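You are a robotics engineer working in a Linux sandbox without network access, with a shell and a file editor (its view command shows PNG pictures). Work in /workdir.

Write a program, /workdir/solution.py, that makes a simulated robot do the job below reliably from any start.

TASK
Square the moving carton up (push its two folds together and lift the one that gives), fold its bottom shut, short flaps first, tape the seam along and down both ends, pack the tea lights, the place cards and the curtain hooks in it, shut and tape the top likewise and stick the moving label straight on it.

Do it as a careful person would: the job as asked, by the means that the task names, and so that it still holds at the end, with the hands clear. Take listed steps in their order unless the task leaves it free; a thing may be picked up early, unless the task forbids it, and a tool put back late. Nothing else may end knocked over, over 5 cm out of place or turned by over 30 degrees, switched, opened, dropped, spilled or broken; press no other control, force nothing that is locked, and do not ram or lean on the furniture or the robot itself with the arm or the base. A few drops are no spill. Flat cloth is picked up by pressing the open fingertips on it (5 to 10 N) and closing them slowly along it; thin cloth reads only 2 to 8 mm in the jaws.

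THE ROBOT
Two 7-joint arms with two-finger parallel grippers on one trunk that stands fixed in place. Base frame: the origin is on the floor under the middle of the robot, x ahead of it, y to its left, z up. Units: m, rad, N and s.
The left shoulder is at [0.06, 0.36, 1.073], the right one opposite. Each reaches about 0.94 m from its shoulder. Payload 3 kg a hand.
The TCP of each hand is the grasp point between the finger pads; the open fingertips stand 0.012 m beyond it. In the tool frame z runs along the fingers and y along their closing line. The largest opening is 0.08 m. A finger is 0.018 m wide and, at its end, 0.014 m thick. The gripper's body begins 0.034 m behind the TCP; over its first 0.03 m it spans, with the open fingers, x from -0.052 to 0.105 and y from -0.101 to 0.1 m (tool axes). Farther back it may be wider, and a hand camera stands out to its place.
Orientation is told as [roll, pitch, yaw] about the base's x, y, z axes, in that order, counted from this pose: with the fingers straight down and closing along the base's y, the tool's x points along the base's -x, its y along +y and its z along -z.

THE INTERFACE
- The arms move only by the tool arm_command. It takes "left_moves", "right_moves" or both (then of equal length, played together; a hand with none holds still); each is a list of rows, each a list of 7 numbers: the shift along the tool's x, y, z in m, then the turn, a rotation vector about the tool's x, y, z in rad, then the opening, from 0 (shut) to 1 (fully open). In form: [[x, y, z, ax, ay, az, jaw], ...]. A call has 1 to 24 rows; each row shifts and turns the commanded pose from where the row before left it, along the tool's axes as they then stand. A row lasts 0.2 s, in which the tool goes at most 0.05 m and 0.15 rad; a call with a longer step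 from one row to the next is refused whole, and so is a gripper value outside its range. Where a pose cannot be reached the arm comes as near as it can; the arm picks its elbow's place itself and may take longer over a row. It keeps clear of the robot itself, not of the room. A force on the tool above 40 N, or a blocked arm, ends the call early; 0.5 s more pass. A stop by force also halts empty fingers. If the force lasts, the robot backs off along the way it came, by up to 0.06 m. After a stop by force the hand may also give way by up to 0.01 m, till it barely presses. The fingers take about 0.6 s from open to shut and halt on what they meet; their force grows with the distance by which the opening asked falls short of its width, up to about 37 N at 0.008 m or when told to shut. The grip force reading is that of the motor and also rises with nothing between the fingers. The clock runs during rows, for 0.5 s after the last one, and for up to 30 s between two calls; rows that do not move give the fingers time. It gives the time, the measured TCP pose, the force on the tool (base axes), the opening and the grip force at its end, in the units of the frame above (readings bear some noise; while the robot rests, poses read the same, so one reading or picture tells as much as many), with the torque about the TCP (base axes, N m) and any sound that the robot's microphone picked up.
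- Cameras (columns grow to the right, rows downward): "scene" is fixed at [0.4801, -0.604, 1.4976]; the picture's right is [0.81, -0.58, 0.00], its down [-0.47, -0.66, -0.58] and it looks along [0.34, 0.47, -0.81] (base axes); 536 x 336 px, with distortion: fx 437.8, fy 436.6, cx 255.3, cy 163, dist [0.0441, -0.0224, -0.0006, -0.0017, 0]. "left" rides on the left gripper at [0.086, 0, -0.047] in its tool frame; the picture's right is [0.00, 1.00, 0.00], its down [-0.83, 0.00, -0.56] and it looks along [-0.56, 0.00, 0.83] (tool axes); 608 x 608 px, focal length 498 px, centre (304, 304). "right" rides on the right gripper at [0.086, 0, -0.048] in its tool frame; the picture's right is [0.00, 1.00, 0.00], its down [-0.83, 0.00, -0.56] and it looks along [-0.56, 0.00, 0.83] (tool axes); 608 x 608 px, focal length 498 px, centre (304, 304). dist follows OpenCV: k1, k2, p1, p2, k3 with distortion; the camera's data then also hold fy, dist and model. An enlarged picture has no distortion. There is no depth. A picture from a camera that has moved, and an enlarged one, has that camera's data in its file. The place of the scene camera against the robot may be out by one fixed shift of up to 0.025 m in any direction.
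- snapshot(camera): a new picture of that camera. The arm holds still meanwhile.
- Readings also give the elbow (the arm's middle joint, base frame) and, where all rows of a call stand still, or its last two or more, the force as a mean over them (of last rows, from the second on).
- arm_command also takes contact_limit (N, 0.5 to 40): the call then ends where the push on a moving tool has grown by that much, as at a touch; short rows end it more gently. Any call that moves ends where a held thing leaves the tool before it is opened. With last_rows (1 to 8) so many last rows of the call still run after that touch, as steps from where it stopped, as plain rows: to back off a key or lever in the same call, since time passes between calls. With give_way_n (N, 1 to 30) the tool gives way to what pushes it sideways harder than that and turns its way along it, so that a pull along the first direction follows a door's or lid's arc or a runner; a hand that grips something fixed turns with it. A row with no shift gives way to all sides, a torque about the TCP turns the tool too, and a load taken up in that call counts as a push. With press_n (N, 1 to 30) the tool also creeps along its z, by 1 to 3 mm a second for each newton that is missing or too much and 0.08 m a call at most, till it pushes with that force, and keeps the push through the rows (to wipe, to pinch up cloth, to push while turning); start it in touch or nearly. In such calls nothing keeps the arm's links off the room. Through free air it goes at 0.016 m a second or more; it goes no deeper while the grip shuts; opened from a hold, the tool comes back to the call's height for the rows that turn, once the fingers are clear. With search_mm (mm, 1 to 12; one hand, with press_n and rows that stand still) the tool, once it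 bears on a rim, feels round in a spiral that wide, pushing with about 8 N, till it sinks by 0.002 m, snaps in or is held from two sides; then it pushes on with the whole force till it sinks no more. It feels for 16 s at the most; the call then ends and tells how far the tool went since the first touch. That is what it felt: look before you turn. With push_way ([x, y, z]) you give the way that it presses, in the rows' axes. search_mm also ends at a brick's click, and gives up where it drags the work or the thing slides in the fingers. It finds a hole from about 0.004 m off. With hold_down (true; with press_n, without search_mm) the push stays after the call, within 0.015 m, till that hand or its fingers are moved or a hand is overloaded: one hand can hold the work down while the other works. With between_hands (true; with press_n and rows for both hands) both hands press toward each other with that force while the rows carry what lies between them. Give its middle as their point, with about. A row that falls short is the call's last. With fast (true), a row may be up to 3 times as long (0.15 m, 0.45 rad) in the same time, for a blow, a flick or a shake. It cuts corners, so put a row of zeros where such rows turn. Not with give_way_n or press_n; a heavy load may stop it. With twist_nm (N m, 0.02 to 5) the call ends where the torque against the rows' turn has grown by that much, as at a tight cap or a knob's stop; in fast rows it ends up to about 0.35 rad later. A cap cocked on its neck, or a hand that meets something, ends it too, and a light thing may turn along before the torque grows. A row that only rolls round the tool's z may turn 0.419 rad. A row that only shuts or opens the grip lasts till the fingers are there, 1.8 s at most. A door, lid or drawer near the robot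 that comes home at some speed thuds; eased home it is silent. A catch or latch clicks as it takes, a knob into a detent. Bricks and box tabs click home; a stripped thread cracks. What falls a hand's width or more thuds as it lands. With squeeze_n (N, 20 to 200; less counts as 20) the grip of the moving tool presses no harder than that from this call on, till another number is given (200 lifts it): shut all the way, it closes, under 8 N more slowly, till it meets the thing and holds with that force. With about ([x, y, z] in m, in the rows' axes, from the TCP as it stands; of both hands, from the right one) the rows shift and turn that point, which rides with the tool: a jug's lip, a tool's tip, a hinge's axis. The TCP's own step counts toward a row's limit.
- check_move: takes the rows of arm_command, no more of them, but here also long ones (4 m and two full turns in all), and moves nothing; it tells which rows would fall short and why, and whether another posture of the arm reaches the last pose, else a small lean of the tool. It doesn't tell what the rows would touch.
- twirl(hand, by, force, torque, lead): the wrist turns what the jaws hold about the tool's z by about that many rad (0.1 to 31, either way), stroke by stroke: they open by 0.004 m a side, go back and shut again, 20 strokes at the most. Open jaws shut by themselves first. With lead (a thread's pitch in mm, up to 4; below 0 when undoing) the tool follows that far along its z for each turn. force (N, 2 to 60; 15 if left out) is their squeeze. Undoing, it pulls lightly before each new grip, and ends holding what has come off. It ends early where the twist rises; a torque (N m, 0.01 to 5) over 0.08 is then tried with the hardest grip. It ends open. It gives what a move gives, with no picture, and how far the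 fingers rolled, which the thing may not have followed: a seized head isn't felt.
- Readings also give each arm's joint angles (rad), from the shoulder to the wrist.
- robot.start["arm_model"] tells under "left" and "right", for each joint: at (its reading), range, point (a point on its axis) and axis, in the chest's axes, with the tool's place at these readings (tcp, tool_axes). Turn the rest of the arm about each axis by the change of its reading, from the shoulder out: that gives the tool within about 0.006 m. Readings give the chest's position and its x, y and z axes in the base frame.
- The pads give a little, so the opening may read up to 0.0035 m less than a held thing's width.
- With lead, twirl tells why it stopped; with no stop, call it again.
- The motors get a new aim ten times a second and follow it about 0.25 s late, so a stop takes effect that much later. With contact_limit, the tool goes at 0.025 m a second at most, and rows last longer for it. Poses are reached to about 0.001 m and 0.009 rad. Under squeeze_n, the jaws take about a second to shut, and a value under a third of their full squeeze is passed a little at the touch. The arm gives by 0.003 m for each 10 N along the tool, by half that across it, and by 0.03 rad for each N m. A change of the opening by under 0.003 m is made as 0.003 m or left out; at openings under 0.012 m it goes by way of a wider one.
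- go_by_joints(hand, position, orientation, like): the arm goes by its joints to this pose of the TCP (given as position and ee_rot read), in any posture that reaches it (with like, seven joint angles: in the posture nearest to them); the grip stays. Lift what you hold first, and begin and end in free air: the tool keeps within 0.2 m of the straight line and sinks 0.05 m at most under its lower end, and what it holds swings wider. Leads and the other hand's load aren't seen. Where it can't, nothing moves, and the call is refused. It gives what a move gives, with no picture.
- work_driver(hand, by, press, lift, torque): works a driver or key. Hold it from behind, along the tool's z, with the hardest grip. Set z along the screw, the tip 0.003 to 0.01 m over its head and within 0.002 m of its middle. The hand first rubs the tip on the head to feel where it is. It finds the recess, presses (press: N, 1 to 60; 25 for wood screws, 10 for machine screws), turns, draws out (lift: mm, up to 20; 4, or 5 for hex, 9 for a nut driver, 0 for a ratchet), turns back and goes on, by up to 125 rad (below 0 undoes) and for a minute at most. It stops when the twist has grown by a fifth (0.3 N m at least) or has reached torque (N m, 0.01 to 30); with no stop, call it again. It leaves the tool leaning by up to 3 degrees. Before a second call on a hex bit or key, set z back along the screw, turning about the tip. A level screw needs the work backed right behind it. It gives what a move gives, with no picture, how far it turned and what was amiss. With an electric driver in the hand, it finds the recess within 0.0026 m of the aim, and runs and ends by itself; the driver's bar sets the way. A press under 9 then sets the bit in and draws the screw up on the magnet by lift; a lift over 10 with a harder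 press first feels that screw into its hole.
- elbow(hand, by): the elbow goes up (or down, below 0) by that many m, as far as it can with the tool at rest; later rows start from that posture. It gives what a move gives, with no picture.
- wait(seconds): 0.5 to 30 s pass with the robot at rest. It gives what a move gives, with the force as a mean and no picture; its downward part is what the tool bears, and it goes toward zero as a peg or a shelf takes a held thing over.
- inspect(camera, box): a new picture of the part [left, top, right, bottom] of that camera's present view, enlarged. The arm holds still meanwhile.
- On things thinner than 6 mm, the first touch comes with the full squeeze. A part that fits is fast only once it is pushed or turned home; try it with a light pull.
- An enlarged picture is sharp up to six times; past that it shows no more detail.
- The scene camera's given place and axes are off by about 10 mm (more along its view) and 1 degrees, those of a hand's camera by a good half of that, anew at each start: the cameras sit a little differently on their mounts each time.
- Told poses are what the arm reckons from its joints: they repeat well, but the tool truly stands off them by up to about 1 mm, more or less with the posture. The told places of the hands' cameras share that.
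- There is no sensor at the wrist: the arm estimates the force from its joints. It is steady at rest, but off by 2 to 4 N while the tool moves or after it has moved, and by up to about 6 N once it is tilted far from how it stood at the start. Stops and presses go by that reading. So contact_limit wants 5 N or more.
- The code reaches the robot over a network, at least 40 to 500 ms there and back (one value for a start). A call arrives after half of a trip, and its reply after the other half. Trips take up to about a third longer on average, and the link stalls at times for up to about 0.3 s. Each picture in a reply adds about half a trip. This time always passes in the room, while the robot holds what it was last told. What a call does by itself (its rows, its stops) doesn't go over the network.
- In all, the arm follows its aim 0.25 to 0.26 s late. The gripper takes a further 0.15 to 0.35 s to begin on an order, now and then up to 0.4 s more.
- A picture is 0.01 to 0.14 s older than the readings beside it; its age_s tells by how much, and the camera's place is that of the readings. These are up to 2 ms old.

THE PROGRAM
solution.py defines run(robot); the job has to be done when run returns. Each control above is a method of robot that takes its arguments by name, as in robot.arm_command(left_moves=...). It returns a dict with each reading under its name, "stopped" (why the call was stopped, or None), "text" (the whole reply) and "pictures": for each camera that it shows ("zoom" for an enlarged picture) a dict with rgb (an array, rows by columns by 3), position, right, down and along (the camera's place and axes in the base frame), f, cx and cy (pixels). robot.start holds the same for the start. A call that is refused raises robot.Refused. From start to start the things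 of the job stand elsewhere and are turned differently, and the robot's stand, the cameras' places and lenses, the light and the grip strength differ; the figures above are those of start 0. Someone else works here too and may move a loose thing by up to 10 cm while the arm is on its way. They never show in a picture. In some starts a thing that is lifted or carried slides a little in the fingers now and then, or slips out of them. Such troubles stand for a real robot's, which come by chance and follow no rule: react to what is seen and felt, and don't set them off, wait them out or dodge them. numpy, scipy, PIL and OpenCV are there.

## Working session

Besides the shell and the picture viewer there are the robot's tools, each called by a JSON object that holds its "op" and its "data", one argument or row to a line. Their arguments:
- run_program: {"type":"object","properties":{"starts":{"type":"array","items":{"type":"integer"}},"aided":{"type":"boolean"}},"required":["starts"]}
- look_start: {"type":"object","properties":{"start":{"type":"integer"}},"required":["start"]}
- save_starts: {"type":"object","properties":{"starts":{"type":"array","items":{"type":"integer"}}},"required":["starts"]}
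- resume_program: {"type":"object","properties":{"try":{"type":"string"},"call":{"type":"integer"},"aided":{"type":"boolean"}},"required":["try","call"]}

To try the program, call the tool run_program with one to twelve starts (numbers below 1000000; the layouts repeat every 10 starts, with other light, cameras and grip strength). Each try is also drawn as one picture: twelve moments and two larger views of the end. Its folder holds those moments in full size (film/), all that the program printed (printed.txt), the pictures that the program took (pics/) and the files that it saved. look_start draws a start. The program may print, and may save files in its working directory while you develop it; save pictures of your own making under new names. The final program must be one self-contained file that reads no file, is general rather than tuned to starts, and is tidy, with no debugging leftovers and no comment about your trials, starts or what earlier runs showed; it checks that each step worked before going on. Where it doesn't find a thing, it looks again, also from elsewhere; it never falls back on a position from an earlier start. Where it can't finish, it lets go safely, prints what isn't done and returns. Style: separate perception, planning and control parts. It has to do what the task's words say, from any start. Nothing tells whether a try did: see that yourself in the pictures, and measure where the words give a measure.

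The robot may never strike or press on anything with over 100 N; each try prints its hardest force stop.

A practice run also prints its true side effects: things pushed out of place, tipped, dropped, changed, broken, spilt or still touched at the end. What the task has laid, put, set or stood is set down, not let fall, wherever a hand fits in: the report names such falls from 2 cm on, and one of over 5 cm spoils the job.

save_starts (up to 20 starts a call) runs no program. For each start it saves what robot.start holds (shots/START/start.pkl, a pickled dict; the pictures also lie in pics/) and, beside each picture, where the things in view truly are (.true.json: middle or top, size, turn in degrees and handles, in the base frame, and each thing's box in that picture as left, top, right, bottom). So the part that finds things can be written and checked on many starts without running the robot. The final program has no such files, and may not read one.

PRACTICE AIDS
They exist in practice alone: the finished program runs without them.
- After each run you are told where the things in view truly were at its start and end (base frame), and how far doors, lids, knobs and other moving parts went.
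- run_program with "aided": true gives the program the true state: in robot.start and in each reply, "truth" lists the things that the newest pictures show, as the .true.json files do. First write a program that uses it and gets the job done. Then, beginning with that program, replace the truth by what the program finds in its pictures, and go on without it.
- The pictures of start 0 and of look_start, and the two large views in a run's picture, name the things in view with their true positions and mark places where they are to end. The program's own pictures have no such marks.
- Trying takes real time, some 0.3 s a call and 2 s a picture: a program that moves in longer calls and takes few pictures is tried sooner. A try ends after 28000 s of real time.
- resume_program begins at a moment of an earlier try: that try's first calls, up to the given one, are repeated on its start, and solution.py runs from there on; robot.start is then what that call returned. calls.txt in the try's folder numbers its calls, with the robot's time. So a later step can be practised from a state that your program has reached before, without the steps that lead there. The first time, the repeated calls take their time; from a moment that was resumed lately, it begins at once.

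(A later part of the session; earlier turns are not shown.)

```bash
cd /workdir; cat dev/src/2_planning.py
```

```text
# ---------------------------------------------------------------------------
# Planning
# ---------------------------------------------------------------------------

GUN_GRIP = shift(*GRIP_SPOT) @ rx(12) @ pointing(-Z, -Y)
TABLE_BOX = box_from(np.eye(4), (0, 2), (-1, 1), (0, TABLE))


def down(camera_side):
    """The tool with its fingertips at the origin, pointing down."""
    return pointing(-Z, camera_side) @ shift(z=-TIP)


def fingertips(face, x, y, height, lean=0.0, camera_side=Y):
    """The fingertips at a point over a face, the wrist leaning toward the face's +y."""
    return face @ shift(x, y, height) @ rx(-lean) @ down(camera_side)


def raised(pose, height):
    return shift(z=height) @ pose


def viewpoint(target, azimuth, pitch, distance):
    """The tool pose from which the hand's camera looks at a target."""
    camera = frame(target) @ rz(azimuth) @ ry(pitch) @ shift(-distance) @ ry(90) @ rz(90)
    return camera @ inv(CAMERA)


def reach_margin(hand, pose):
    """By how much the arm could stretch further at a pose."""
    wrist = apply(pose, (0, 0, -0.21)) - SHOULDER[hand]
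    along = wrist @ pose[:3, 2]
    return 0.719 - np.hypot(along, norm(wrist - along * pose[:3, 2]) - 0.088)


def vantage(hand, target, azimuth, pitch):
    """A viewpoint on the hand's own side, drawn back as far as the arm needs."""
    poses = [viewpoint(target, -azimuth * SIDE[hand], pitch, distance) for distance in span(0.5, 0.7, 0.02)]
    return max(poses, key=lambda pose: min(reach_margin(hand, pose), 0.04))


def wrist_angle(hand, pose):
    """About where the last joint stands for a hand that points down."""
    back = SHOULDER[hand] - place(pose)
    return (heading(pose) - np.degrees(np.arctan2(back[1], back[0])) + 225) % 360 - 225


def wrist_can_turn(hand, pose):
    return -195 < wrist_angle(hand, pose) < 108


def turning_way(hand, start, goal):
    """Waypoints for a hand that points down, turning the way that its last joint allows."""
    turn = wrap(heading(goal) - heading(start))
    turn += 360 * round((wrist_angle(hand, goal) - wrist_angle(hand, start) - turn) / 360)
    unturned = goal.copy()
    unturned[:3, :3] = rz(-turn)[:3, :3] @ goal[:3, :3]
    way = [between(start, unturned, share) for share in (1 / 3, 2 / 3)]
    return [frame(place(pose), rz(turn * share)[:3, :3] @ pose[:3, :3]) for pose, share in zip(way, (1 / 3, 2 / 3))] + [goal]


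def skin(boxes, step=0.012):
    """Points on the surfaces of boxes."""
    points = []
    for box in boxes:
        half = np.array(box.size) / 2
        grid = np.stack(np.meshgrid(*(span(-h, h, step) for h in half)), axis=-1).reshape(-1, 3)
        points.append(apply(box.pose, grid[(np.abs(grid) > half - 1e-6).any(axis=1)]))
    return np.vstack(points)


def clearance(points, obstacles):
    middle = points.mean(axis=0)
    radius = norm(points - middle, axis=1).max()
    near = [box for box in obstacles if box.distance(middle) < radius + 0.05]
    return min([0.05] + [box.distance(points).min() for box in near])


def best_of(candidates, cost, margins):
    """The candidate whose cost plus shortfall of margins is least; margins come cheapest first."""
    best, least = None, np.inf
    for candidate in sorted(candidates, key=cost):
        total = cost(candidate)
        if total >= least:
            break
        for margin in margins(candidate):
            total += 1000 * min(margin, 0) ** 2 - min(margin, 0)
            if total >= least:
                break
        else:
            best, least = candidate, total
    return best


HAND = skin(hand_boxes(np.eye(4), 0.048))
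SHEET = skin([box_from(np.eye(4), (-STANDING, STANDING), (-FLAT_WIDTH / 2, FLAT_WIDTH / 2), (0.004, 0.004))])
FOOTPRINT = skin([box_from(np.eye(4), (-0.185, 0.185), (-0.085, 0.085), (0.004, 0.004)),
                  box_from(np.eye(4), (-0.15, 0.15), (-0.14, 0.14), (0.004, 0.004))], 0.02)


# -- squaring up

SQUEEZED, PINCHED, FIRM, RELEASED = 0.364, 0.347, 0.009, 0.273
OVERFOLD, ROLLING_HEIGHT = 135, 0.245

# Arguments of rocking_grip: the folds are pushed well past square, since the carton springs back.
OPENING_STATIONS = ((45, 0, 9, 15, 0.012), (50, 0.5, 15, 25, 0.01), (55, 1, 28, 35, 0.009),
                    (66, 1, 40, 45, 0.008, -0.008), (85, 1, 50, 50, 0.003, -0.02), (95, 1, 60, 60, 0.002, -0.02),
                    (105, 1, 88, 88, 0.002, -0.02, 0.004), (105, 1, 88, 88, 0.002, -0.02, 0.009),
                    (120, 1, 88, 88, 0.002, -0.02, 0.009), (OVERFOLD, 1, 88, 88, 0, -0.02, 0.009),
                    (OVERFOLD, 1, 88, 88, FIRM, -0.02, 0.009))


def fold_grip(middle, length, rise, left_lean, right_lean, roll=0.0):
    """Both hands, each with an edge of its fingertips on one of the carton's two folds."""
    half = np.array([0, cos(rise), -sin(rise)]) * length / 2
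    return {'left': middle @ ry(roll) @ frame(half) @ rx(-left_lean) @ down(Y) @ shift(FINGER),
            'right': middle @ frame(-half) @ ry(0.69 * roll) @ rx(right_lean) @ down(Y) @ shift(-FINGER)}


def flat_grip(flat, width, lift=0.0, height=0.0):
    """The hands at the folds of the flat carton, the right one lifted."""
    left, right = 0.0036 + height, 0.0078 + height + lift
    rise = np.degrees(np.arctan2(right - left, width))
    return fold_grip(flat @ shift(z=(left + right) / 2), np.hypot(width, right - left), rise, 9, 12)


def diagonal(corner):
    """The distance between the two folds at this angle between the walls."""
    return np.hypot(LENGTH + WIDTH * cos(corner), WIDTH * sin(corner))


def rocking_grip(flat, corner, share, left_lean, right_lean, squeeze, aside=0.0, height=0.0):
    """The hands at the folds of the opening carton, which rocks over its lowest corner.

    The share tells how far the line between the folds has come level.
    """
    foot = np.array([0, PINCHED / 2 - LENGTH + aside, 0.0036 + 0.002 * share + height])
    tilt = share * np.degrees(np.arcsin(WIDTH * sin(corner) / diagonal(corner)))
    left = foot + LENGTH * np.array([0, cos(tilt), sin(tilt)])
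    right = foot + WIDTH * np.array([0, -cos(corner - tilt), sin(corner - tilt)])
    rise = np.degrees(np.arcsin((right[2] - left[2]) / diagonal(corner)))
    return fold_grip(flat @ frame((left + right) / 2), diagonal(corner) - squeeze, rise, left_lean, right_lean)


def level_grip(spot, height, length, roll=90):
    """Both hands level at the folds; at a roll of 90 degrees the carton stands on its flaps."""
    return fold_grip(spot @ shift(z=height), length, 0, 88, 88, roll)


def flat_margins(flat, scene):
    """How well the hands can open the flat carton where it lies, the gun being out of the way."""
    obstacles = scene.obstacles(without='gun')
    grips = [flat_grip(flat, width) for width in (FLAT_WIDTH + 0.011, PINCHED)]
    inside = flat[0, 3] - scene.table_edge
    yield min(inside - 0.035, 0.15 * (inside - 0.06))
    yield from (0.1 * (grips[0][side][0, 3] - scene.table_edge - 0.05) for side in HANDS)
    yield from (reach_margin(side, grips[1][side]) - 0.018 for side in HANDS)
    yield reach_margin('right', rocking_grip(flat, *OPENING_STATIONS[6])['right']) - 0.012
    yield clearance(apply(flat, SHEET), obstacles) - 0.012
    yield from (clearance(apply(grip[side], HAND), obstacles) - 0.016 for grip in grips for side in HANDS)


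def plan_flat_place(flat, scene):
    """Where near its present place the flat carton can be opened; it turns only as it travels."""
    def moved(change):
        return shift(*change[:2]) @ flat @ rz(change[2])

    changes = [change for change in itertools.product(span(-0.18, 0.06, 0.01), span(-0.1, 0.14, 0.01), span(-25, 25, 5))
               if 0.003 * abs(change[2]) <= np.hypot(*change[:2])]
    return moved(best_of(changes, lambda change: 0.03 * np.hypot(*change[:2]) + 2e-4 * abs(change[2]),
                         lambda change: flat_margins(moved(change), scene)))


def plan_standing_spot(work, scene):
    """Where the carton is set down with both hands level at its folds."""
    obstacles = scene.obstacles(without='gun')

    def spot(change):
        return shift(*change[:2]) @ frame(place(work)) @ rz(change[2])

    def margins(change):
        grips = [level_grip(spot(change), STANDING, length) for length in (diagonal(OVERFOLD), RELEASED + 0.01)]
        yield spot(change)[0, 3] - scene.table_edge - 0.07
        yield from (reach_margin(side, grip[side]) - 0.015 for side in HANDS for grip in grips)
        yield clearance(apply(spot(change), FOOTPRINT), obstacles) - 0.015
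        yield from (clearance(apply(grip[side], HAND), obstacles) - 0.025 for side in HANDS for grip in grips)

    changes = itertools.product(span(-0.04, 0.04, 0.02), span(-0.16, 0.1, 0.01), span(-10, 20, 5))
    return spot(best_of(changes, lambda c: 0.02 * np.hypot(*c[:2]) + 1e-4 * abs(c[2]), margins))


def plan_gun_place(scene, flats, spot, work):
    """Where the gun leaves room for the carton and for the right hand beside it."""
    grips = [flat_grip(flats[-1], FLAT_WIDTH + 0.02), level_grip(spot, STANDING, RELEASED + 0.01),
             *(wall_grip(work, roll, 0, 0.03, True) for roll in (90, 135, 180))]
    points = np.vstack([apply(spot, FOOTPRINT), *(apply(flat, SHEET) for flat in flats),
                        *(apply(grip['right'], HAND) for grip in grips)])

    def margins(change):
        gun = shift(*change) @ scene.gun
        yield apply(gun, (*ROLL_CENTRE, 0))[0] - scene.table_edge - 0.12
        yield from (reach_margin('right', raised(gun @ GUN_GRIP, height)) - 0.025 for height in (0, 0.2))
        yield clearance(points, gun_boxes(gun)) - 0.018

    changes = itertools.product(span(-0.06, 0, 0.02), span(-0.18, 0, 0.01))
    return shift(*best_of(changes, lambda change: 0.02 * np.hypot(*change), margins)) @ scene.gun


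# -- flaps

def crease_path(carton, flap):
    """Shut fingertips that ride on a short flap's free edge and fold it in; they also pin the carton."""
    hinge = carton.wall(flap)[0] @ shift(z=SHORT_HINGE)
    axes = frame(axes=carton.pose[:3, :3]) @ rx(25) @ down(Y)

    def at(angle, radius=FLAP - 0.0045):
        return frame(apply(hinge, (0, radius * sin(angle), radius * cos(angle) + 0.004 * sin(angle) + 0.004))) @ axes

    arc = [at(angle) for angle in span(carton.upper[flap], 100, 5)]
    above = raised(arc[0], carton.face[2, 3] + 0.15 - arc[0][2, 3])
    return [above, raised(arc[0], 0.012)], arc


def short_flap_hold(face, height=-0.001):
    """The open right hand on the free edges of both short flaps."""
    return fingertips(face, 0, -0.004, height, -27)


def long_flap_push(face, hand, angle):
    """A nearly level hand on the outside of the long flap on its side."""
    radius = np.interp(angle, (0, 45, 60, 75), (0.074, 0.055, 0.052, 0.048))
    across = WIDTH / 2 + 0.001 - radius * sin(angle) + 0.002 * cos(angle)
    height = 0.002 + radius * cos(angle) + 0.010 * sin(angle)
    return fingertips(face, 0, SIDE[hand] * across, height, SIDE[hand] * np.interp(angle, (60, 88), (80, 70)))


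def long_flap_press(face, angle, off=0.0):
    """The left hand's fingertips flat on the outside of the left long flap."""
    lean = max(90 - angle, 15)
    off += PLY / 2 + FINGER * sin(lean + angle - 90)
    return fingertips(face, -0.045, WIDTH / 2 - 0.062 * sin(angle) + off * cos(angle),
                      LONG_HINGE - FACE + 0.062 * cos(angle) + off * sin(angle), lean)


def beside_long_flap(face, hand):
    """The way of a hand from above to the outside of its long flap."""
    upright = long_flap_push(face, hand, 0)
    return [shift(0, SIDE[hand] * 0.05, 0.12) @ upright, shift(y=SIDE[hand] * 0.05) @ upright]


def long_flap_hold(face, angle, extra=0.0):
    """The left hand and its jaw across the seam at the near end, a finger on each long flap."""
    pose = face @ shift(-0.075, 0, 0.008 + 0.067 * cos(angle) + extra) @ ry(-25) @ down(-X)
    return pose, min(1.0, (WIDTH + 0.002 - 0.134 * sin(angle)) / OPENING)


def side_hold(face, height):
    """The left hand on the left long flap, beside the path of the tape gun."""
    return fingertips(face, -0.02, 0.06, height + 0.003, 20)


def splay_grip(face, across, height):
    return {hand: fingertips(face, -0.015, SIDE[hand] * across, height, SIDE[hand] * 20, SIDE[hand] * Y)
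            for hand in HANDS}


# -- taping

def gun_at(face, x, height, slant):
    """The gun over the seam, its roller at (x, height), the handle slanting up toward the robot."""
    return face @ shift(x, 0, height) @ ry(slant) @ frame(axes=np.column_stack([-Z, X, -Y]))


END = (LENGTH + PLY) / 2 + ROLLER_RADIUS
EDGE = CLOSED - FACE
TOP = EDGE + ROLLER_RADIUS
LEG = -0.043
UPRIGHT, LOW = 87.5, 25.5

# Stations of the roller (x, height, slant), and the strokes between them with the way that it presses.
TAPE_APPROACH = (END + 0.012, 0.04, UPRIGHT), (END + 0.01, LEG, UPRIGHT)
TAPE_START = END - 0.004, LEG, UPRIGHT
TAPE_FAR_END = (((END - 0.004, EDGE, UPRIGHT), -X), ((END - ROLLER_RADIUS, TOP, UPRIGHT), -X - Z),
                ((0.045, TOP, UPRIGHT), -Z))
TAPE_NEAR_END = (((0.02, TOP, 80), -Z), ((-0.02, TOP, 60), -Z), ((-0.07, TOP, 35), -Z),
                 ((ROLLER_RADIUS - END, TOP, LOW), -Z), ((-END, EDGE, LOW), X - Z), ((-END, LEG, LOW), X))
TAPE_PARTING = (-END - 0.018, LEG, 35), (-END - 0.033, LEG + 0.01, 40), (-END - 0.033, 0.08, 40)


# -- turning over

def rolled(ground, roll, clear=0.0):
    """The carton rolled away from the robot over a place; at roll 0 its open flaps are down."""
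    height = (LENGTH + PLY) / 2 * sin(roll) + max(STANDING * cos(roll), -CLOSED * cos(roll))
    return ground @ shift(z=height + clear) @ ry(roll)


def wall_grip(ground, roll, clear, gap, second=False):
    """Both hands level against the long walls, for the first or the second quarter turn."""
    spot = apply(rolled(ground, roll, clear), (-0.05, 0, -0.036 if second else 0.022))
    spin = roll - (180 if second else 45)
    lean = 13 * cos(spin)
    across = (WIDTH + PLY) / 2 + gap + FINGER * abs(sin(lean))
    return {hand: frame(spot, ground[:3, :3]) @ ry(spin) @ shift(y=side * across) @ rx(side * lean)
            @ pointing(-side * Y, Z) @ shift(z=-TIP) for hand, side in SIDE.items()}


# -- packing and labelling

PACK_LEAN, PACK_DEPTH = 15, 0.014
LABEL_LAYING = (0.006, 0.085), (-0.02, 0.064), (-0.033, 0.032), (-0.038, 0.02)


def in_carton(face, x, height, tilt=0.0, y=0.0):
    """The right hand inside the carton, the fingertips this far over its floor."""
    return face @ shift(x, y, height - FACE - SHORT_HINGE + PLY / 2) @ ry(tilt) @ rx(PACK_LEAN) @ down(Y)


def stow_path(carton, size, under=None):
    """The way of a held pack into the carton: to the near end, or onto a pile of some height in the middle."""
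    rest = size[2] - PACK_DEPTH
    if under is None:
        stations = [(0, 0.093, 0), (-0.02, 0.063, 15), (-0.045, 0.048, 32), (-0.047, rest + 0.008, 32)]
    else:
        stations = [(0.002, 0.1, 0), (0.002, under + rest, 0)]
    hand, walls = skin(hand_boxes(np.eye(4), 0.06)), carton.boxes()[:8]
    y = max(span(-0.02, 0.01, 0.002),
            key=lambda y: min(0.008, clearance(apply(in_carton(carton.face, *stations[-1], y), hand), walls[2:4] + walls[6:]))
            - 0.01 * abs(y))
    return [in_carton(carton.face, *station, y) for station in [(0, 0.22, 0), *stations]]


def pack_grasp(pack, turn, lean, tilt=0.0, offset=0.0):
    """A grasp across a pack's width, the wrist leaning away from the camera."""
    top = pack.pose @ rz(turn) @ shift(offset, 0, pack.size[2] / 2 - PACK_DEPTH)
    return top @ rx(tilt) @ ry(-lean) @ down(X)


def plan_grasp(hand, pack, obstacles, leans, tilts=(0,)):
    """The plainest grasp of a pack that the arm reaches and that touches nothing else, or None."""
    points = skin(hand_boxes(np.eye(4), pack.size[1] + 0.02))

    def margins(choice):
        pose = pack_grasp(pack, *choice)
        yield 0 if wrist_can_turn(hand, pose) else -1
        yield min(reach_margin(hand, pose), reach_margin(hand, raised(pose, 0.18))) - 0.015
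        for height in span(0, 0.12, 0.03):
            yield clearance(apply(raised(pose, height), points), obstacles + [TABLE_BOX]) - 0.008

    def cost(choice):
        turn, lean, tilt, offset = choice
        return 1e-6 * abs(wrap(heading(pack.pose) + turn - 90)) + 2e-5 * abs(lean) + 1e-4 * abs(tilt) + 0.03 * abs(offset)

    choices = itertools.product((0, 180), leans, tilts, (0, -0.012, 0.012))
    choice = best_of(choices, cost, margins)
    return pack_grasp(pack, *choice) if min(margins(choice)) > -0.005 else None


def plan_relay(hand, pack, grasp, board, obstacles):
    """A free place on the board where a pack can be put so that the right hand gets at it."""
    held = inv(pack.pose) @ grasp
    points = skin(hand_boxes(np.eye(4), pack.size[1] + 0.02))

    def placed(spot):
        pose = board.pose @ shift(spot[0], spot[1], (BOARD_SIZE[2] + pack.size[2]) / 2) @ rz(spot[2])
        return Box(pose, pack.size)

    def margins(spot):
        box = placed(spot)
        grasps = (hand, box.pose @ held), ('right', pack_grasp(box, 0 if spot[2] > 0 else 180, PACK_LEAN))
        yield from (0 if wrist_can_turn(*grasp) else -1 for grasp in grasps)
        yield from (reach_margin(side, raised(pose, height)) - 0.022 for side, pose in grasps for height in (0, 0.18))
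        yield clearance(skin([box]), obstacles) - 0.015
        for (_, pose), height in itertools.product(grasps, span(0, 0.12, 0.04)):
            yield clearance(apply(raised(pose, height), points), obstacles) - 0.014

    spots = itertools.product(span(-0.145, -0.025, 0.01), span(-0.095, 0.045, 0.01), (90, -90, 60, -120))
    return placed(best_of(spots, lambda spot: 0.005 * (spot[0] + spot[1] + 1) + 2e-4 * (abs(spot[2]) != 90), margins))


def label_grip(surface, x, height, lean=40):
    """The left hand at the near end of a label, one finger over it and one under it."""
    return surface @ shift(x, 0, height) @ ry(-lean) @ down(Y)


def label_dab(surface, x, height):
    """The right hand's fingertips across a label."""
    return surface @ shift(x, 0, height + 0.003) @ rz(15) @ ry(17) @ down(X)


def plan_work_place(scene):
    """The place on the table where both arms can do every step on the carton."""
    obstacles, hand = scene.obstacles(without='gun'), skin(hand_boxes(np.eye(4), 0.04))
    body = skin([box_from(np.eye(4), (-0.13, 0.13), (-0.085, 0.085), (0.0, 0.05))], 0.02)
    bottom, top = (shift(z=height + FACE) for height in (STANDING, CLOSED))
    grips = [wall_grip(np.eye(4), roll, 0, 0.012, second) for roll, second in
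             ((0, False), (90, False), (90, True), (135, True), (180, True))]
    poses = {'left': [long_flap_hold(top, 90)[0], side_hold(top, 0), long_flap_press(top, 90), splay_grip(top, 0.055, 0.06)['left'],
                      label_grip(top @ shift(y=0.04), 0.006, 0.09), *(grip['left'] for grip in grips)],
             'right': [gun_at(top, END + 0.012, LEG, UPRIGHT) @ GUN_GRIP, in_carton(top, -0.047, 0.037, 32),
                       gun_at(bottom, END + 0.012, 0.04, UPRIGHT) @ GUN_GRIP]}

    def ground(spot):
        return shift(*spot[:2], TABLE) @ rz(spot[2])

    def margins(spot):
        yield spot[0] - 0.085 - scene.table_edge
        reaches = [reach_margin(side, ground(spot) @ pose) for side in HANDS for pose in poses[side]]
        yield from (min(reach - 0.018, 0.25 * (reach - 0.045)) for reach in reaches)
        yield 2 * (clearance(apply(ground(spot), body), obstacles) - 0.045)
        for grip in grips[2:]:
            yield from (2 * (clearance(apply(ground(spot) @ grip[side], hand), obstacles) - 0.01) for side in HANDS)

    spots = itertools.product(span(0.62, 0.74, 0.01), span(-0.4, -0.1, 0.01), span(-15, 10, 2.5))
    return ground(best_of(spots, lambda spot: 0.01 * np.hypot(spot[0] - 0.67, spot[1] + 0.22) + 2e-5 * abs(spot[2]),
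                          margins))
```

```bash
cd /workdir; cat dev/src/3_control.py dev/src/0b_models.py; sed -n 255,285p dev/src/4_job.py; cat dev/fin.py dev/build.py dev/rec.py dev/aid.py
```

```text
# ---------------------------------------------------------------------------
# Control
# ---------------------------------------------------------------------------

class Arms:
    """Moves the hands along waypoints and tells when they do not get there."""

    ZERO_AXES = np.diag([-1.0, 1.0, -1.0])
    ROWS_PER_CALL = 24

    def __init__(self, robot):
        self.robot = robot
        self.reply = robot.start
        self.posture = {hand: list(robot.start[hand + '_joint angles']) for hand in HANDS}
        self.aim = {hand: self.pose(hand) for hand in HANDS}
        self.jaw = {hand: min(1.0, self.gap(hand) / OPENING) for hand in HANDS}
        self.adrift = set()
        self.heard = ''

    def pose(self, hand):
        turn = Rotation.from_euler('xyz', self.reply[hand + '_ee_rot']).as_matrix()
        return frame(self.reply[hand + '_position'], turn @ self.ZERO_AXES)

    def gap(self, hand):
        return self.reply[hand + '_finger_gap']

    def force(self, hand):
        return np.array(self.reply[hand + '_force'], float)

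    def _order(self, control, **arguments):
        """Give the robot an order and tell why it was stopped, if it was."""
        try:
            self.reply = control(**arguments)
        except self.robot.Refused as refusal:
            raise Trouble(f'the robot refused: {refusal}') from refusal
        self.heard += ' '.join(line for line in self.reply['text'].splitlines() if 'heard' in line)
        return self.reply['stopped']

    def listen(self):
        """The sounds since the last call of this method."""
        heard, self.heard = self.heard, ''
        return heard

    def _rows(self, paths, speed, turn_speed):
        """Rows that lead each hand through its waypoints, the hands keeping in step."""
        rows = {hand: [] for hand in paths}
        for index in range(max(map(len, paths.values()))):
            legs = {}
            for hand, path in paths.items():
                goal = path[min(index, len(path) - 1)]
                goal, jaw = goal if isinstance(goal, tuple) else (goal, self.jaw[hand])
                legs[hand] = self.aim[hand], goal, self.jaw[hand], jaw
                self.aim[hand], self.jaw[hand] = goal, jaw
            count = max(1, *(int(np.ceil(max(np.divide(apart(*leg[:2]), (speed, turn_speed)))))
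                             for leg in legs.values()))
            for hand, (start, goal, first_jaw, jaw) in legs.items():
                step = (place(goal) - place(start)) / count
                turn = turn_between(start, goal) / count
                for row in range(count):
                    axes = between(start, goal, row / count)[:3, :3]
                    opening = first_jaw + (jaw - first_jaw) * (row + 1) / count
                    rows[hand].append([*(step @ axes), *turn, np.clip(opening, 0, 1)])
        return rows

    def move(self, left=None, right=None, speed=0.045, turn_speed=8.0, hold=0, jaws=None, slack=0.005, **options):
        """Follow waypoints, each a pose or (pose, jaw); the speeds are per row.

        With a contact_limit it returns whether a touch ended the move. Any other
        stop, and a hand that falls short, raise Trouble.
        """
        paths = {hand: path if isinstance(path, list) else [path]
                 for hand, path in zip(HANDS, (left, right)) if path is not None}
        for hand, jaw in (jaws or {}).items():
            self.jaw[hand] = jaw
            paths.setdefault(hand, [self.aim[hand]])
        rows = self._rows(paths, speed, turn_speed)
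        for hand in rows:
            rows[hand] = np.array(rows[hand] + [[0] * 6 + [self.jaw[hand]]] * hold, float)
        count = len(next(iter(rows.values())))
        for part in np.array_split(np.arange(count), -(-count // self.ROWS_PER_CALL)):
            moves = {hand + '_moves': rows[hand][part].tolist() for hand in rows}
            stopped = self._order(self.robot.arm_command, **moves, **options)
            if stopped:
                self._settle(rows)
                if 'contact_limit' in options and 'as much as was asked' in stopped:
                    return True
                raise Trouble(f'the arm stopped: {stopped}')
        if 'press_n' in options:
            self.adrift.update(rows)
            return False
        for hand in self.adrift & set(rows):
            self.aim[hand] = self.pose(hand)
            self.adrift.remove(hand)
        for hand in rows:
            distance, angle = apart(self.pose(hand), self.aim[hand])
            load = norm(self.force(hand))
            if distance > slack + 0.0008 * load or angle > 600 * slack + 0.4 * load:
                self._settle([hand])
                raise Trouble(f'the {hand} hand fell short by {distance:.3f} m and {angle:.0f} degrees')
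        return False

    def together(self, grips, **options):
        """Move both hands through waypoints that give a pose for each."""
        self.move(*([grip[hand] for grip in grips] for hand in HANDS), **options)

    def lower(self, **goals):
        """Go the last bit toward a thing, where nothing should be in the way."""
        if self.move(**goals, speed=0.005, contact_limit=8):
            raise Trouble('something is in the way of the hand')

    def require_squeeze(self, least):
        """Make sure that the hands press on something between them."""
        across = unit(place(self.pose('left')) - place(self.pose('right')))
        if (self.force('left') - self.force('right')) @ across / 2 < least:
            raise Trouble('the hands do not have the carton between them')

    def _settle(self, hands):
        """Go on from where the hands stand; since a load shifts them, do so once more after the next move."""
        for hand in hands:
            self.aim[hand] = self.pose(hand)
            self.adrift.add(hand)

    def trim(self):
        """With both hands at rest in free air, take up what they stand off their aims."""
        self.aim = {hand: self.pose(hand) for hand in HANDS}

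    def grip(self, hand, jaw):
        """Open or shut the fingers and tell the gap that they come to."""
        self.move(jaws={hand: jaw}, hold=3)
        return self.gap(hand)

    def swing(self, hand, pose):
        """Go to a pose in free air by the joints, in the arm's usual posture."""
        if np.allclose(pose, self.aim[hand]):
            return
        angles = Rotation.from_matrix(pose[:3, :3] @ self.ZERO_AXES).as_euler('xyz')
        stopped = self._order(self.robot.go_by_joints, hand=hand, position=place(pose).tolist(),
                              orientation=angles.tolist(), like=self.posture[hand])
        if stopped:
            self._settle([hand])
            raise Trouble(f'the arm stopped: {stopped}')
        self.aim[hand] = pose
        self.adrift.discard(hand)

    def wait(self, seconds):
        self._order(self.robot.wait, seconds=seconds)

    def picture(self, hand):
        return self.robot.snapshot(camera=hand)['pictures'][hand]


# ---------------------------------------------------------------------------
# What the things and the hands measure
# ---------------------------------------------------------------------------

TABLE = 0.74
BOARD_SIZE = (0.35, 0.26, 0.009)
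BOARD_TOP = TABLE + BOARD_SIZE[2]
PACK_SIZES = {'tea lights': (0.082, 0.042, 0.042), 'place cards': (0.095, 0.052, 0.030),
              'curtain hooks': (0.075, 0.045, 0.034)}
PACK_COLOURS = {'tea lights': 'teal', 'place cards': 'white', 'curtain hooks': 'yellow'}
LABEL_SIZE = (0.114, 0.076)
LABEL_HEIGHT, LABEL_GAP = 0.824, 0.0001

# The carton: between the middles of its walls, and from the middle of a wall to its hinges.
LENGTH, WIDTH, FLAP, PLY = 0.223, 0.164, 0.080, 0.0035
LONG_HINGE, SHORT_HINGE, FACE = 0.051, 0.047, 0.049
STANDING, CLOSED = LONG_HINGE + FLAP, LONG_HINGE + PLY / 2
FLAT_WIDTH = 0.383
FLAPS = NEAR, FAR, LEFT, RIGHT = range(4)

# The tape gun, from the middle of its roller; it lies on its side, the handle toward -y.
ROLLER_RADIUS, ROLL_RADIUS, ROLL_CENTRE = 0.012, 0.0545, (-0.0625, -0.1065)
HANDLE = (-0.050, -0.028), (-0.297, -0.168), (-0.017, 0.017)
PLATE = (-0.081, -0.078), (-0.081, -0.184), (-0.024, -0.184), (-0.013, -0.050), (-0.002, -0.005), (-0.012, 0.001)
GRIP_SPOT, GUN_HEIGHT = (-0.039, -0.190), TABLE + 0.029

OPENING, TIP, FINGER = 0.08, 0.012, 0.009
SHOULDER = {hand: np.array([0.06, 0.36 * SIDE[hand], 1.073]) for hand in HANDS}
CAMERA = shift(0.086, 0, -0.047) @ ry(-34.26) @ rz(90)


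def hand_boxes(pose, gap, fingers=True):
    parts = [((-0.024, 0.024), (-0.101, 0.101), (-0.105, -0.034)),
             ((-0.052, 0.0), (-0.018, 0.018), (-0.080, -0.042)),
             ((0.0, 0.112), (-0.018, 0.018), (-0.080, -0.047)),
             ((-0.047, 0.047), (-0.047, 0.047), (-0.300, -0.105))]
    for side in (1, -1) if fingers else ():
        parts.append(((-FINGER, FINGER), (side * gap / 2, side * (gap / 2 + 0.014)), (-0.008, TIP)))
        parts.append(((-0.011, 0.011), (side * gap / 2, side * (gap / 2 + 0.024)), (-0.034, -0.008)))
    return [box_from(pose, *part) for part in parts]


def gun_boxes(pose):
    """Boxes that cover the handle, the roll and the head."""
    hub = pose @ shift(*ROLL_CENTRE)
    roll = [box_from(hub @ rz(turn), (-0.052, 0.052), (-0.0215, 0.0215), (-0.029, 0.024))
            for turn in (0, 45, 90, 135)]
    return [box_from(pose, *HANDLE), box_from(pose, (-0.05, 0.012), (-0.06, 0.012), (-0.029, 0.026)),
            Box(hub, (0.028, 0.028, 0.058)), *roll]


def feeder_box(label):
    return box_from(label, (-0.034, 0.086), (-0.060, 0.060), (BOARD_TOP - LABEL_HEIGHT, 0))


def label_box(label):
    return Box(label, (*LABEL_SIZE, 0.0004))


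@dataclass(frozen=True)
class Carton:
    """The opened carton: x runs along its seam and z toward the flaps called upper."""

    pose: np.ndarray
    corner: float = 90.0
    upper: tuple = (0.0, 0.0, 0.0, 0.0)
    lower: tuple = (0.0, 0.0, 0.0, 0.0)

    @property
    def face(self):
        """The middle of the plane in which the upper flaps are hinged."""
        return self.pose @ shift(z=FACE)

    @property
    def loose_flaps(self):
        """The upper flaps that are neither pressed flat nor caught under a long one."""
        free = FLAPS if max(self.upper[LEFT:]) < 25 else (LEFT, RIGHT)
        return [flap for flap in free if self.upper[flap] < 89]

    @property
    def top(self):
        """The middle of the outside of the shut upper flaps."""
        return self.pose @ shift(z=CLOSED)

    def folded(self, angles):
        return replace(self, upper=tuple(angles.get(flap, old) for flap, old in enumerate(self.upper)))

    def wall(self, flap):
        """A wall's middle, with x along it and y inward, and its length."""
        if flap in (NEAR, FAR):
            side = 1 if flap == FAR else -1
            return self.pose @ shift(side * LENGTH / 2) @ rz(self.corner + 90 - 90 * side), WIDTH
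        side = 1 if flap == LEFT else -1
        middle = side * WIDTH / 2 * np.array([cos(self.corner), sin(self.corner)])
        return self.pose @ shift(*middle) @ rz(90 + 90 * side), LENGTH

    def flap_box(self, flap, end=1):
        wall, length = self.wall(flap)
        hinge = SHORT_HINGE if flap in (NEAR, FAR) else LONG_HINGE
        angle = (self.upper if end > 0 else self.lower)[flap]
        half = length / 2 - (0.0055 if flap in (NEAR, FAR) else 0.0015)
        return box_from(wall @ shift(z=end * hinge) @ rx(-end * angle),
                        (-half, half), (-PLY / 2, PLY / 2), (0, end * FLAP))

    def boxes(self):
        walls = []
        for flap in FLAPS:
            wall, length = self.wall(flap)
            height = 2 * (SHORT_HINGE if flap in (NEAR, FAR) else LONG_HINGE)
            walls.append(Box(wall, (length + (-PLY if flap in (NEAR, FAR) else PLY), PLY, height)))
        return walls + [self.flap_box(flap, end) for end in (1, -1) for flap in FLAPS]


@dataclass
class Scene:
    """What lies on the table besides the carton."""

    table_edge: float
    board: Box
    label: np.ndarray
    gun: np.ndarray
    packs: dict

    def obstacles(self, without=None):
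        packs = [box for name, box in self.packs.items() if name != without]
        gun = [] if without == 'gun' else gun_boxes(self.gun)
        return [self.board, feeder_box(self.label), label_box(self.label), *gun, *packs]


    def crease(self, flap):
        approach, arc = crease_path(self.carton, flap)
        self.arms.move(right=approach, jaws={'right': 0.0})
        self.arms.move(right=arc, speed=0.008)
        self.arms.wait(SETTING_TIME)
        self.arms.move(right=raised(arc[-1], 0.15), speed=0.025)
        ensure(self.see_carton({flap: 59}).upper[flap] > 45, 'it stands up again')

    def tuck_short_flaps(self):
        """Hold the short flaps down and catch them under the left long flap."""
        self.keep_at_work(0.025)
        arms, face = self.arms, self.carton.face
        arms.move(right=[short_flap_hold(face, 0.15), short_flap_hold(face, 0.06)], jaws={'right': 1.0})
        arms.move(right=short_flap_hold(face), speed=0.008, hold=2)
        self.glance({NEAR: 90, FAR: 90})
        face = self.carton.face
        approach = beside_long_flap(face, 'left')
        push = [long_flap_push(face, 'left', angle) for angle in span(self.carton.upper[LEFT] - 10, 75, 5)]
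        arms.move(left=approach, jaws={'left': 0.0})
        arms.move(left=push, speed=0.008)
        arms.wait(SETTING_TIME)
        arms.move(left=[long_flap_push(face, 'left', angle) for angle in (45, 20)] + approach[::-1], speed=0.02)
        arms.move(right=[fingertips(face, 0, -0.015, 0.03, -27), fingertips(face, 0, -0.025, 0.15, -27)], speed=0.02)
        ensure(self.see_carton({NEAR: 86, FAR: 86, LEFT: 38}).upper[LEFT] > 25, 'the long flap stands up again')

    def fold_long_flaps(self):
        """Press the left long flap flat, which holds the carton, and push the right one over."""
        if self.carton.upper[RIGHT] < 20:
            self.keep_at_work(0.02)
        arms, face, (left, right) = self.arms, self.carton.face, self.carton.upper[LEFT:]
        above = [raised(long_flap_press(face, left, 0.03), 0.08), long_flap_press(face, left, 0.015)]
def finale(job):
    C = job.carton; a = job.arms
    a.swing('right', viewpoint(apply(C.face, (-0.112, 0, -0.03)), 25, 30, 0.3)); job.look('right')
    for az, pitch in ((150, 55), (135, 55), (120, 55), (110, 50)):
        with suppress(Trouble):
            a.swing('right', viewpoint(apply(C.face, (0.112, 0, -0.03)), az, pitch, 0.25)); job.look('right'); break
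    a.swing('right', vantage('right', place(job.work) + 0.14 * Z, 55, 47))
"""build.py [final=1] [from=RUN:STEP] [last=N] [call=N] [extra=file] [snap=func] -> solution.py"""
import sys,glob,pickle,base64
o=dict(a.split('=') for a in sys.argv[1:])
src=''.join(open(f).read().rstrip('\n')+'\n\n\n' for f in sorted(glob.glob('/workdir/dev/src/*.py'))).rstrip('\n')+'\n'
if 'final' not in o:
    state,first,call0='',0,0
    if 'from' in o:
        run,first=o['from'].split(':'); first=int(first); d=sorted(glob.glob('/workdir/runs/%s*'%run))[-1]
        call0,st=pickle.load(open(d+'/rec.pkl','rb'))['states'][first]; state=base64.b64encode(st).decode(); print('resume',d.split('/')[-1],'call',call0)
    call0=int(o.get('call',call0))
    src+='SNAP=%r\n'%o.get('snap','').split(',')+'FIRST,LAST,CALL0=%d,%d,%d\nSTATE=%r\n'%(first,int(o.get('last',99)),call0,state)+open('/workdir/dev/rec.py').read()+open('/workdir/dev/aid.py').read()
    for f in filter(None,o.get('extra','').split(',')): src+=open(f).read()
open('/workdir/solution.py','w').write(src); exec(compile(src,'solution.py','exec'),{'__name__':'__main__'})
import pickle
np.set_printoptions(precision=3, suppress=True, linewidth=170)
class Recorder:
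    """dev only: logs pictures' places and the truth"""
    def __init__(s, robot):
        s._r = robot; s.start = robot.start; s.Refused = robot.Refused; s.truth = {}; s.log = []; s.calls = 0; s.tag = ''; s.fresh = {}
        s.note(robot.start); s.last = robot.start
    def note(s, r):
        for t in r.get('truth') or []:
            s.truth[t['name'].replace('moving carton ', '')] = t; s.fresh[t['name'].replace('moving carton ', '')] = s.calls
    def __getattr__(s, name):
        f = getattr(s._r, name)
        def call(**kw):
            r = f(**kw); s.calls += 1; s.note(r)
            if 'left_position' in r: s.last = r
            if name == 'snapshot':
                p = r['pictures'][kw['camera']]
                s.log.append(dict(call=s.calls, tag=s.tag, camera=kw['camera'], position=np.array(p['position']), truth=r.get('truth'), reply={k: v for k, v in s.last.items() if k not in ('pictures', 'truth', 'text', 'arm_model')}))
            return r
        return call
    def save(s, **more):
        pickle.dump(dict(log=s.log, **more), open('rec.pkl', 'wb'))
import base64, traceback, builtins, sys, time
LOG = []
def print(*a, **k): LOG.append(' '.join(map(str, a)))
REC = None
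def short(M): return '(%.3f %.3f %.3f|%.0f)' % (*place(M), heading(M))
def tpose(t, d=0): return frame(t['centre']) @ rz(t['yaw'] + d)
def near_yaw(M, guess): return M if guess is None or M[:3, 0] @ guess[:3, 0] > 0 else M @ rz(180)
def err(a, b, per=360): return '(%.0f %.0f %.1f)' % (*((place(a) - place(b))[:2] * 1000), wrap(heading(a) - heading(b), per))
def true_flat():
    F = tpose(REC.truth['moving carton'], 90) @ shift(0, -0.08); F[2, 3] = TABLE; return F
def true_gun():
    t = REC.truth['red tape gun']
    return frame(t['handles'][0]) @ rz(t['yaw'] - 90) @ shift(0.039, 0.238)
def true_carton(guess):
    T = REC.truth; t = T['moving carton']; z = t['centre'][2]; bottom_up = z > 0.84
    recent = max(('left wall', 'right wall', 'back wall'), key=lambda k: REC.fresh.get(k, -1))
    th = T[recent]['now'] if recent != 'back wall' else 180 - T[recent]['now']
    if bottom_up:
        F = rz(t['yaw'] + 180); c = np.array(t['centre']) - WIDTH / 2 * apply(F, (cos(th), sin(th), 0))
    else:
        F = rz(wrap(t['yaw'], 180)); c = np.array(t['centre']) - WIDTH / 2 * apply(F, (cos(180 - th), sin(180 - th), 0)); th = 180 - th
    c[2] = TABLE + (STANDING if bottom_up else CLOSED)
    C = Carton(near_yaw(frame(c) @ F, guess.pose), th, guess.upper, guess.lower); up = {}
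    for k, f in T.items():
        if k.endswith('bottom flap' if bottom_up else 'top flap') and REC.fresh[k] >= REC.calls - 2:
            up[min(FLAPS, key=lambda i: norm(place(C.wall(i)[0])[:2] - f['pivot'][:2]))] = f['now']
    return C.folded(up), up
def plain(x):
    if isinstance(x, (Box, Carton, Scene)): return (type(x).__name__, {k: plain(v) for k, v in x.__dict__.items()})
    if isinstance(x, dict): return {k: plain(v) for k, v in x.items()}
    return x
def unplain(x):
    if isinstance(x, tuple) and len(x) == 2 and isinstance(x[0], str): return globals()[x[0]](**{k: unplain(v) for k, v in x[1].items()})
    if isinstance(x, dict): return {k: unplain(v) for k, v in x.items()}
    return x
def told(kind, views, guess, result, **more):
    REC.queries.append(dict(kind=kind, views=[v.index for v in views], guess=pickle.dumps(plain(guess)), result=pickle.dumps(plain(result)), **more))
SHARE = [0]; DEPTH = [0]
_require = require
def require(views, name, shape, others, least):
    SHARE[0] = support(views, shape, others); _require(views, name, shape, others, least)
def pics(views): return 'p' + ','.join(str(v.index) for v in views)
def truth_of(name):
    key = {'flat carton': 'moving carton', 'tape gun': 'red tape gun', 'label': 'moving label'}.get(name, name)
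    if key not in REC.truth or REC.fresh[key] < REC.calls - 2: return None
    return true_flat() if name == 'flat carton' else true_gun() if name == 'tape gun' else tpose(REC.truth[key], 90 * (name == 'label'))
_find = find
def find(views, name, guess, reach, turn, *a, **k):
    if DEPTH[0]: return _find(views, name, guess, reach, turn, *a, **k)
    T = truth_of(name); R = None
    try:
        R = _find(views, name, guess, reach, turn, *a, **k); return R
    except NotSeen:
        if name in LENIENT and reach < 0.02: return guess
        raise
    finally:
        told('find', views, guess, T, name=name, found=R, reach=reach, turn=turn, scale=views[0].rgb.shape[0] / 608)
        print('  %s %s r%.2f s%.2f' % (name, pics(views), reach, SHARE[0]), 'NOTSEEN' if R is None else 'moved ' + err(R, guess, 180), '' if T is None else 'err ' + err(guess if R is None else R, T, 180))
_find_all = find_all
def find_all(views):
    DEPTH[0] += 1
    try: m, S, F = _find_all(views)
    finally: DEPTH[0] -= 1
    told('scene', views, None, S)
    if 'moving label' in REC.truth: print('  scene', 'edge %.3f' % S.table_edge, 'flat', err(F, true_flat()), 'gun', err(S.gun, true_gun()), 'label', err(S.label, tpose(REC.truth['moving label'], 90)), *(err(b.pose, tpose(REC.truth[n]), 180) for n, b in S.packs.items()))
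    return m, S, F
_find_carton = find_carton
def find_carton(views, guess):
    C = None
    try: C = _find_carton(views, guess); return C
    finally:
        line = '  carton %s s%.2f ' % (pics(views), SHARE[0]) + ('NOTSEEN' if C is None else '%s moved %s c%.0f %s' % (short(C.pose), err(C.pose, guess.pose), C.corner, np.round(C.upper).astype(int)))
        T, seen = true_carton(guess) if 'moving carton' in REC.truth else (None, {}); told('carton', views, guess, T, seen=seen, found=plain(C))
        if T is not None:
            c = C or guess; line += ' err %s c%+.0f %s tilt %s' % (err(c.pose, T.pose), c.corner - T.corner, [int(c.upper[i] - seen[i]) if i in seen else '' for i in FLAPS], REC.truth['moving carton']['tilt'])
        print(line)
_find_held_gun = find_held_gun
def find_held_gun(views, guess):
    G = None; T = None
    try: G = _find_held_gun(views, guess); return G
    finally:
        f = lambda G: 'NOTSEEN' if G is None else '%s %.1f' % (np.round(place(inv(guess) @ G) * 1000, 1), np.degrees(turn_between(guess, G))[0])
        if 'red tape gun' in REC.truth:
            t = REC.truth['red tape gun']; mk = lambda p: guess @ shift(-0.039, -0.19 + p[1], p[2]) @ rx(p[0] * 1000) @ shift(0.039, 0.19)
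            T = mk(least_squares(lambda p: np.r_[apply(mk(p), (-0.039, -0.238, 0)) - t['handles'][0], apply(mk(p), (-0.054, -0.143, 0)) - t['centre']], np.zeros(3)).x)
        told('held', views, guess, T, found=G); print('  held gun %s s%.2f' % (pics(views), SHARE[0]), f(G), '' if T is None else 'true ' + f(T))
_look = Job.look
def look(self, *hands, **k):
    views = _look(self, *hands, **k)
    for i, v in enumerate(views): v.index = len(REC.log) - len(views) + i
    return views
Job.look = look
_move = Arms.move
QLO, QHI = np.array([[-2.86234, 2.86234], [-1.72788, 1.72788], [-2.86234, 2.86234], [0.10472, 3.03687], [-2.86234, 2.86234], [-0.57596, 3.12414], [-3.64774, 2.07694]]).T
def move(self, *a, **k):
    f = sys._getframe(1); inner = f.f_code.co_name
    while f.f_code.co_name in ('together', 'grip', 'move', 'lower'): f = f.f_back
    n = len(self.heard); r = None
    try: r = _move(self, *a, **k); return r
    finally:
        line = ' TOUCH' if r else ''
        for h in HANDS:
            F = self.force(h); e = (place(self.pose(h)) - place(self.aim[h])) * 1000
            if norm(F) > 6.5 or norm(e) > 3.5 or (h == 'right' and f.f_code.co_name in ('roll_tape', 'start_tape')): line += ' %s F%s e%s' % (h[0], np.round(F).astype(int), np.round(e).astype(int))
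            q = np.array(self.reply[h + '_joint angles']); m = np.minimum(q - QLO, QHI - q)
            if (h in k or h in (k.get('jaws') or ()) or len(a) == 2) and (m.min() < 0.12 or f.f_code.co_name == 'open_and_stand'): line += ' %s%s q%s' % (h[0], ' LIM%d' % (m.argmin() + 1) if m.min() < 0.12 else '', str(np.round(q, 1)).replace('  ', ' '))
            if inner == 'grip' and k['jaws'].get(h) == 0: line += ' gap %.4f' % self.gap(h)
        if f.f_code.co_name in SNAP:
            REC.snapshot(camera='scene'); t = REC.truth['moving carton']
            line += ' | p%d c%s y%.0f t%.0f w%s' % (len(REC.log), np.round(t['centre'], 3), t['yaw'], t['tilt'], [round(REC.truth[k]['now']) for k in ('left wall', 'right wall') if REC.fresh.get(k) == REC.calls])
        if line or self.heard[n:]: print('   #%d %s:%d' % (REC.calls + CALL0, f.f_code.co_name, f.f_lineno), line, ' '.join(sorted(set(self.heard[n:].replace('heard:', ' ').replace(',', ' ').split()))))
Arms.move = move
_init = Trouble.__init__
def init(self, *a):
    _init(self, *a); f = sys._getframe(1); st = []
    while f and f.f_code.co_name not in ('persist', 'run'): st.append('%s:%d' % (f.f_code.co_name, f.f_lineno)); f = f.f_back
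    if not isinstance(self, NotSeen): print('   !! #%d' % (REC.calls + CALL0), str(a[0])[:150], [s for s in st if not s.startswith(('move', 'together', 'ensure'))][:3], *(np.round(JOB.arms.reply[h + '_joint angles'], 1) for h in HANDS))
Trouble.__init__ = init
STATE_KEYS = ('mount', 'scene', 'flat', 'carton', 'work', 'standing_spot', 'packed', 'gun_home', 'gun_aside', 'gun_grip', 'taken')
LENIENT = ()
def finale(job): pass
def run(robot):
    global REC, JOB
    REC = Recorder(robot); REC.queries = []; JOB = job = Job(REC); states = {}; ok = True
    if STATE:
        st = pickle.loads(base64.b64decode(STATE)); job.arms.posture = st.pop('posture'); aim = st.pop('aim'); job.arms.aim = {h: aim[h] if apart(aim[h], job.arms.aim[h])[0] < 0.02 else job.arms.aim[h] for h in HANDS}; job.arms.jaw = st.pop('jaw'); REC.truth = {**st.pop('truth'), **REC.truth}; REC.fresh = {k: -9 for k in REC.truth}
        for k, v in st.items(): setattr(job, k, unplain(v))
    def keep(i): states[i] = (REC.calls + CALL0, pickle.dumps(dict({k: plain(getattr(job, k)) for k in STATE_KEYS}, posture=job.arms.posture, aim=job.arms.aim, jaw=job.arms.jaw, truth=REC.truth)))
    try:
        for i, (name, step) in list(enumerate(job.steps()))[FIRST:LAST]:
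            if i > FIRST: job.arms.wait(0.5)
            keep(i); REC.tag = name; print('== %d %s (call %d, %.0f s)' % (i, name, REC.calls + CALL0, job.arms.reply['time']))
            ok = job.persist(name, step)
            if not ok: job.recover(keep_label=False); break
        if ok: job.arms.wait(0.5); keep(i + 1); REC.tag = 'finale'; finale(job)
    except Exception as e:
        ok = False; print('CRASH', repr(e), [(f.name, f.lineno) for f in traceback.extract_tb(e.__traceback__)][1:][-4:])
    REC.save(mount=job.mount, states=states, queries=REC.queries); open('log.txt', 'w').write('\n'.join(LOG) + '\n')
    builtins.print('OK' if ok else 'FAILED', *[l[:90] for l in LOG if l.startswith(('Could', 'CRASH', 'The'))][:5], sep=' | ')
```

```bash
cd /workdir; export OMP_NUM_THREADS=1 OPENBLAS_NUM_THREADS=1; python3 dev/build.py from=085_start79:8 last=9 extra=dev/fin.py; cat dev/t43.py dev/t44.py; grep -n "== 8" -A22 runs/085_start79/log.txt
```

```text
resume 085_start79 call 145
exec(open('dev/scn.py').read())
ims=[]
for s in sys.argv[2:]:
    R=Run('%s_start%s'%(sys.argv[1],s)); idx=[i for i,e in enumerate(R.log) if e['tag']=='finale']
    for i in idx:
        im=up(R.view(i).rgb)[90:520,90:520].copy(); cv2.putText(im,s,(5,25),0,0.9,(0,255,255),2); ims.append(im)
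sheet(ims,int(os.environ.get('C',3)),int(os.environ.get('S',430)))
exec(open('dev/scn.py').read())
def flatten(v,pose,x,y,px=1400):
    g=np.stack(np.meshgrid(np.arange(*x,1/px),np.arange(*y,1/px)[::-1]),-1); g=np.concatenate([g,g[...,:1]*0],-1)
    u=v.pixels(apply(pose,g)).astype(np.float32); return cv2.remap(v.rgb,u,None,cv2.INTER_CUBIC)
if 't44' in sys.argv[0]:
  ims=[]
  for s in sys.argv[2:]:
    R=Run('%s_start%s'%(sys.argv[1],s)); row=[]
    for q in Q(R,'find'):
        if q['name']=='tape':
            v=R.view(q['views'][0]); im=flatten(v,q['guess'],(-0.13,0.13),(-0.06,0.06),1250); cv2.putText(im,s+' '+R.log[q['views'][0]]['tag'][9:],(5,20),0,0.6,(0,255,255),2); row.append(im)
    ims+=row+[row[0]*0]*(len(row)%2)
  sheet(ims,4)
48:== 8 tape the bottom (call 145, 401 s)
49-  tape gun p41 r0.12 s0.68 moved (0 -0 -0.1) err (1 8 1.6)
50-   #151 take:1510  gap 0.0218 
51-  held gun p42 s0.58 [ 0.  -1.2  0.4] 0.1 true [ 0.  -2.8 -1.2] -0.3
52-  carton p43 s0.50 (0.659 -0.226 0.871|-4) moved (0 -2 -0.4) c92 [86 86 46 48] err (2 -2 -0.4) c+0 [-2, -2, -6, -1] tilt 90
53-   #162 start_tape:1726  l F[ 1  0 12] e[ 0 -1  8] 
54-   #163 start_tape:1730  l F[ 1  0 11] e[ 0 -1  8] 
55-   #164 start_tape:1732  l F[-1  1 12] e[ 0 -1  8] r F[ 2 -1 -6] e[2 0 1] 
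56-   #165 start_tape:1733  l F[-1  0 12] e[ 0 -1  8] 
57-   #166 start_tape:1730  l F[-1  1 12] e[ 0 -1  8] 
58-   #167 start_tape:1732  l F[-1  0 12] e[ 0 -1  8] 
59-   #168 start_tape:1733  l F[-1  0 12] e[ 0 -1  8] rip
60-   #169 start_tape:1738  l F[-1  0 12] e[ 0 -1  8] 
61-   #170 start_tape:1739  rip snap
62-  carton p44 s0.49 (0.660 -0.223 0.871|-4) moved (1 3 0.0) c91 [90 90 90 90] err (4 1 0.7) c-1 [0, 0, 0, 0] tilt 90
63-   #174 finish_tape:1745  l F[-1 -1 13] e[ 0 -1  8] 
64-   #175 finish_tape:1747  l F[-1  0 14] e[ 0 -1  8] 
65-   #176 finish_tape:1747  l F[ 0  0 13] e[ 0 -1  8] rip
66-   #178 finish_tape:1747  l F[ 0  0 13] e[ 0 -1  8] rip
67-   #179 finish_tape:1747  l F[ 0  0 13] e[ 0 -1  8] r LIM4 q[-0.6 -0.5 0.5 2.9 1.8 1.6 -0.5] rip
68-   #180 finish_tape:1747  l F[-1  0 14] e[ 0 -1  8] r LIM4 q[-0.6 -0.6 0.5 3.  1.8 1.6 -0.5] 
69-   #181 finish_tape:1747  l F[ 2  0 12] e[1 0 8] r F[-9  0  7] e[0 0 3] r LIM4 q[-0.6 -0.5 0.5 3.  1.8 1.6 -0.5] rip
70-   #182 finish_tape:1747  l F[ 7  0 13] e[3 1 9] r F[-13  -1  10] e[-1  0  4] r LIM4 q[-0.6 -0.5 0.5 3.  1.7 1.6 -0.6] 
```

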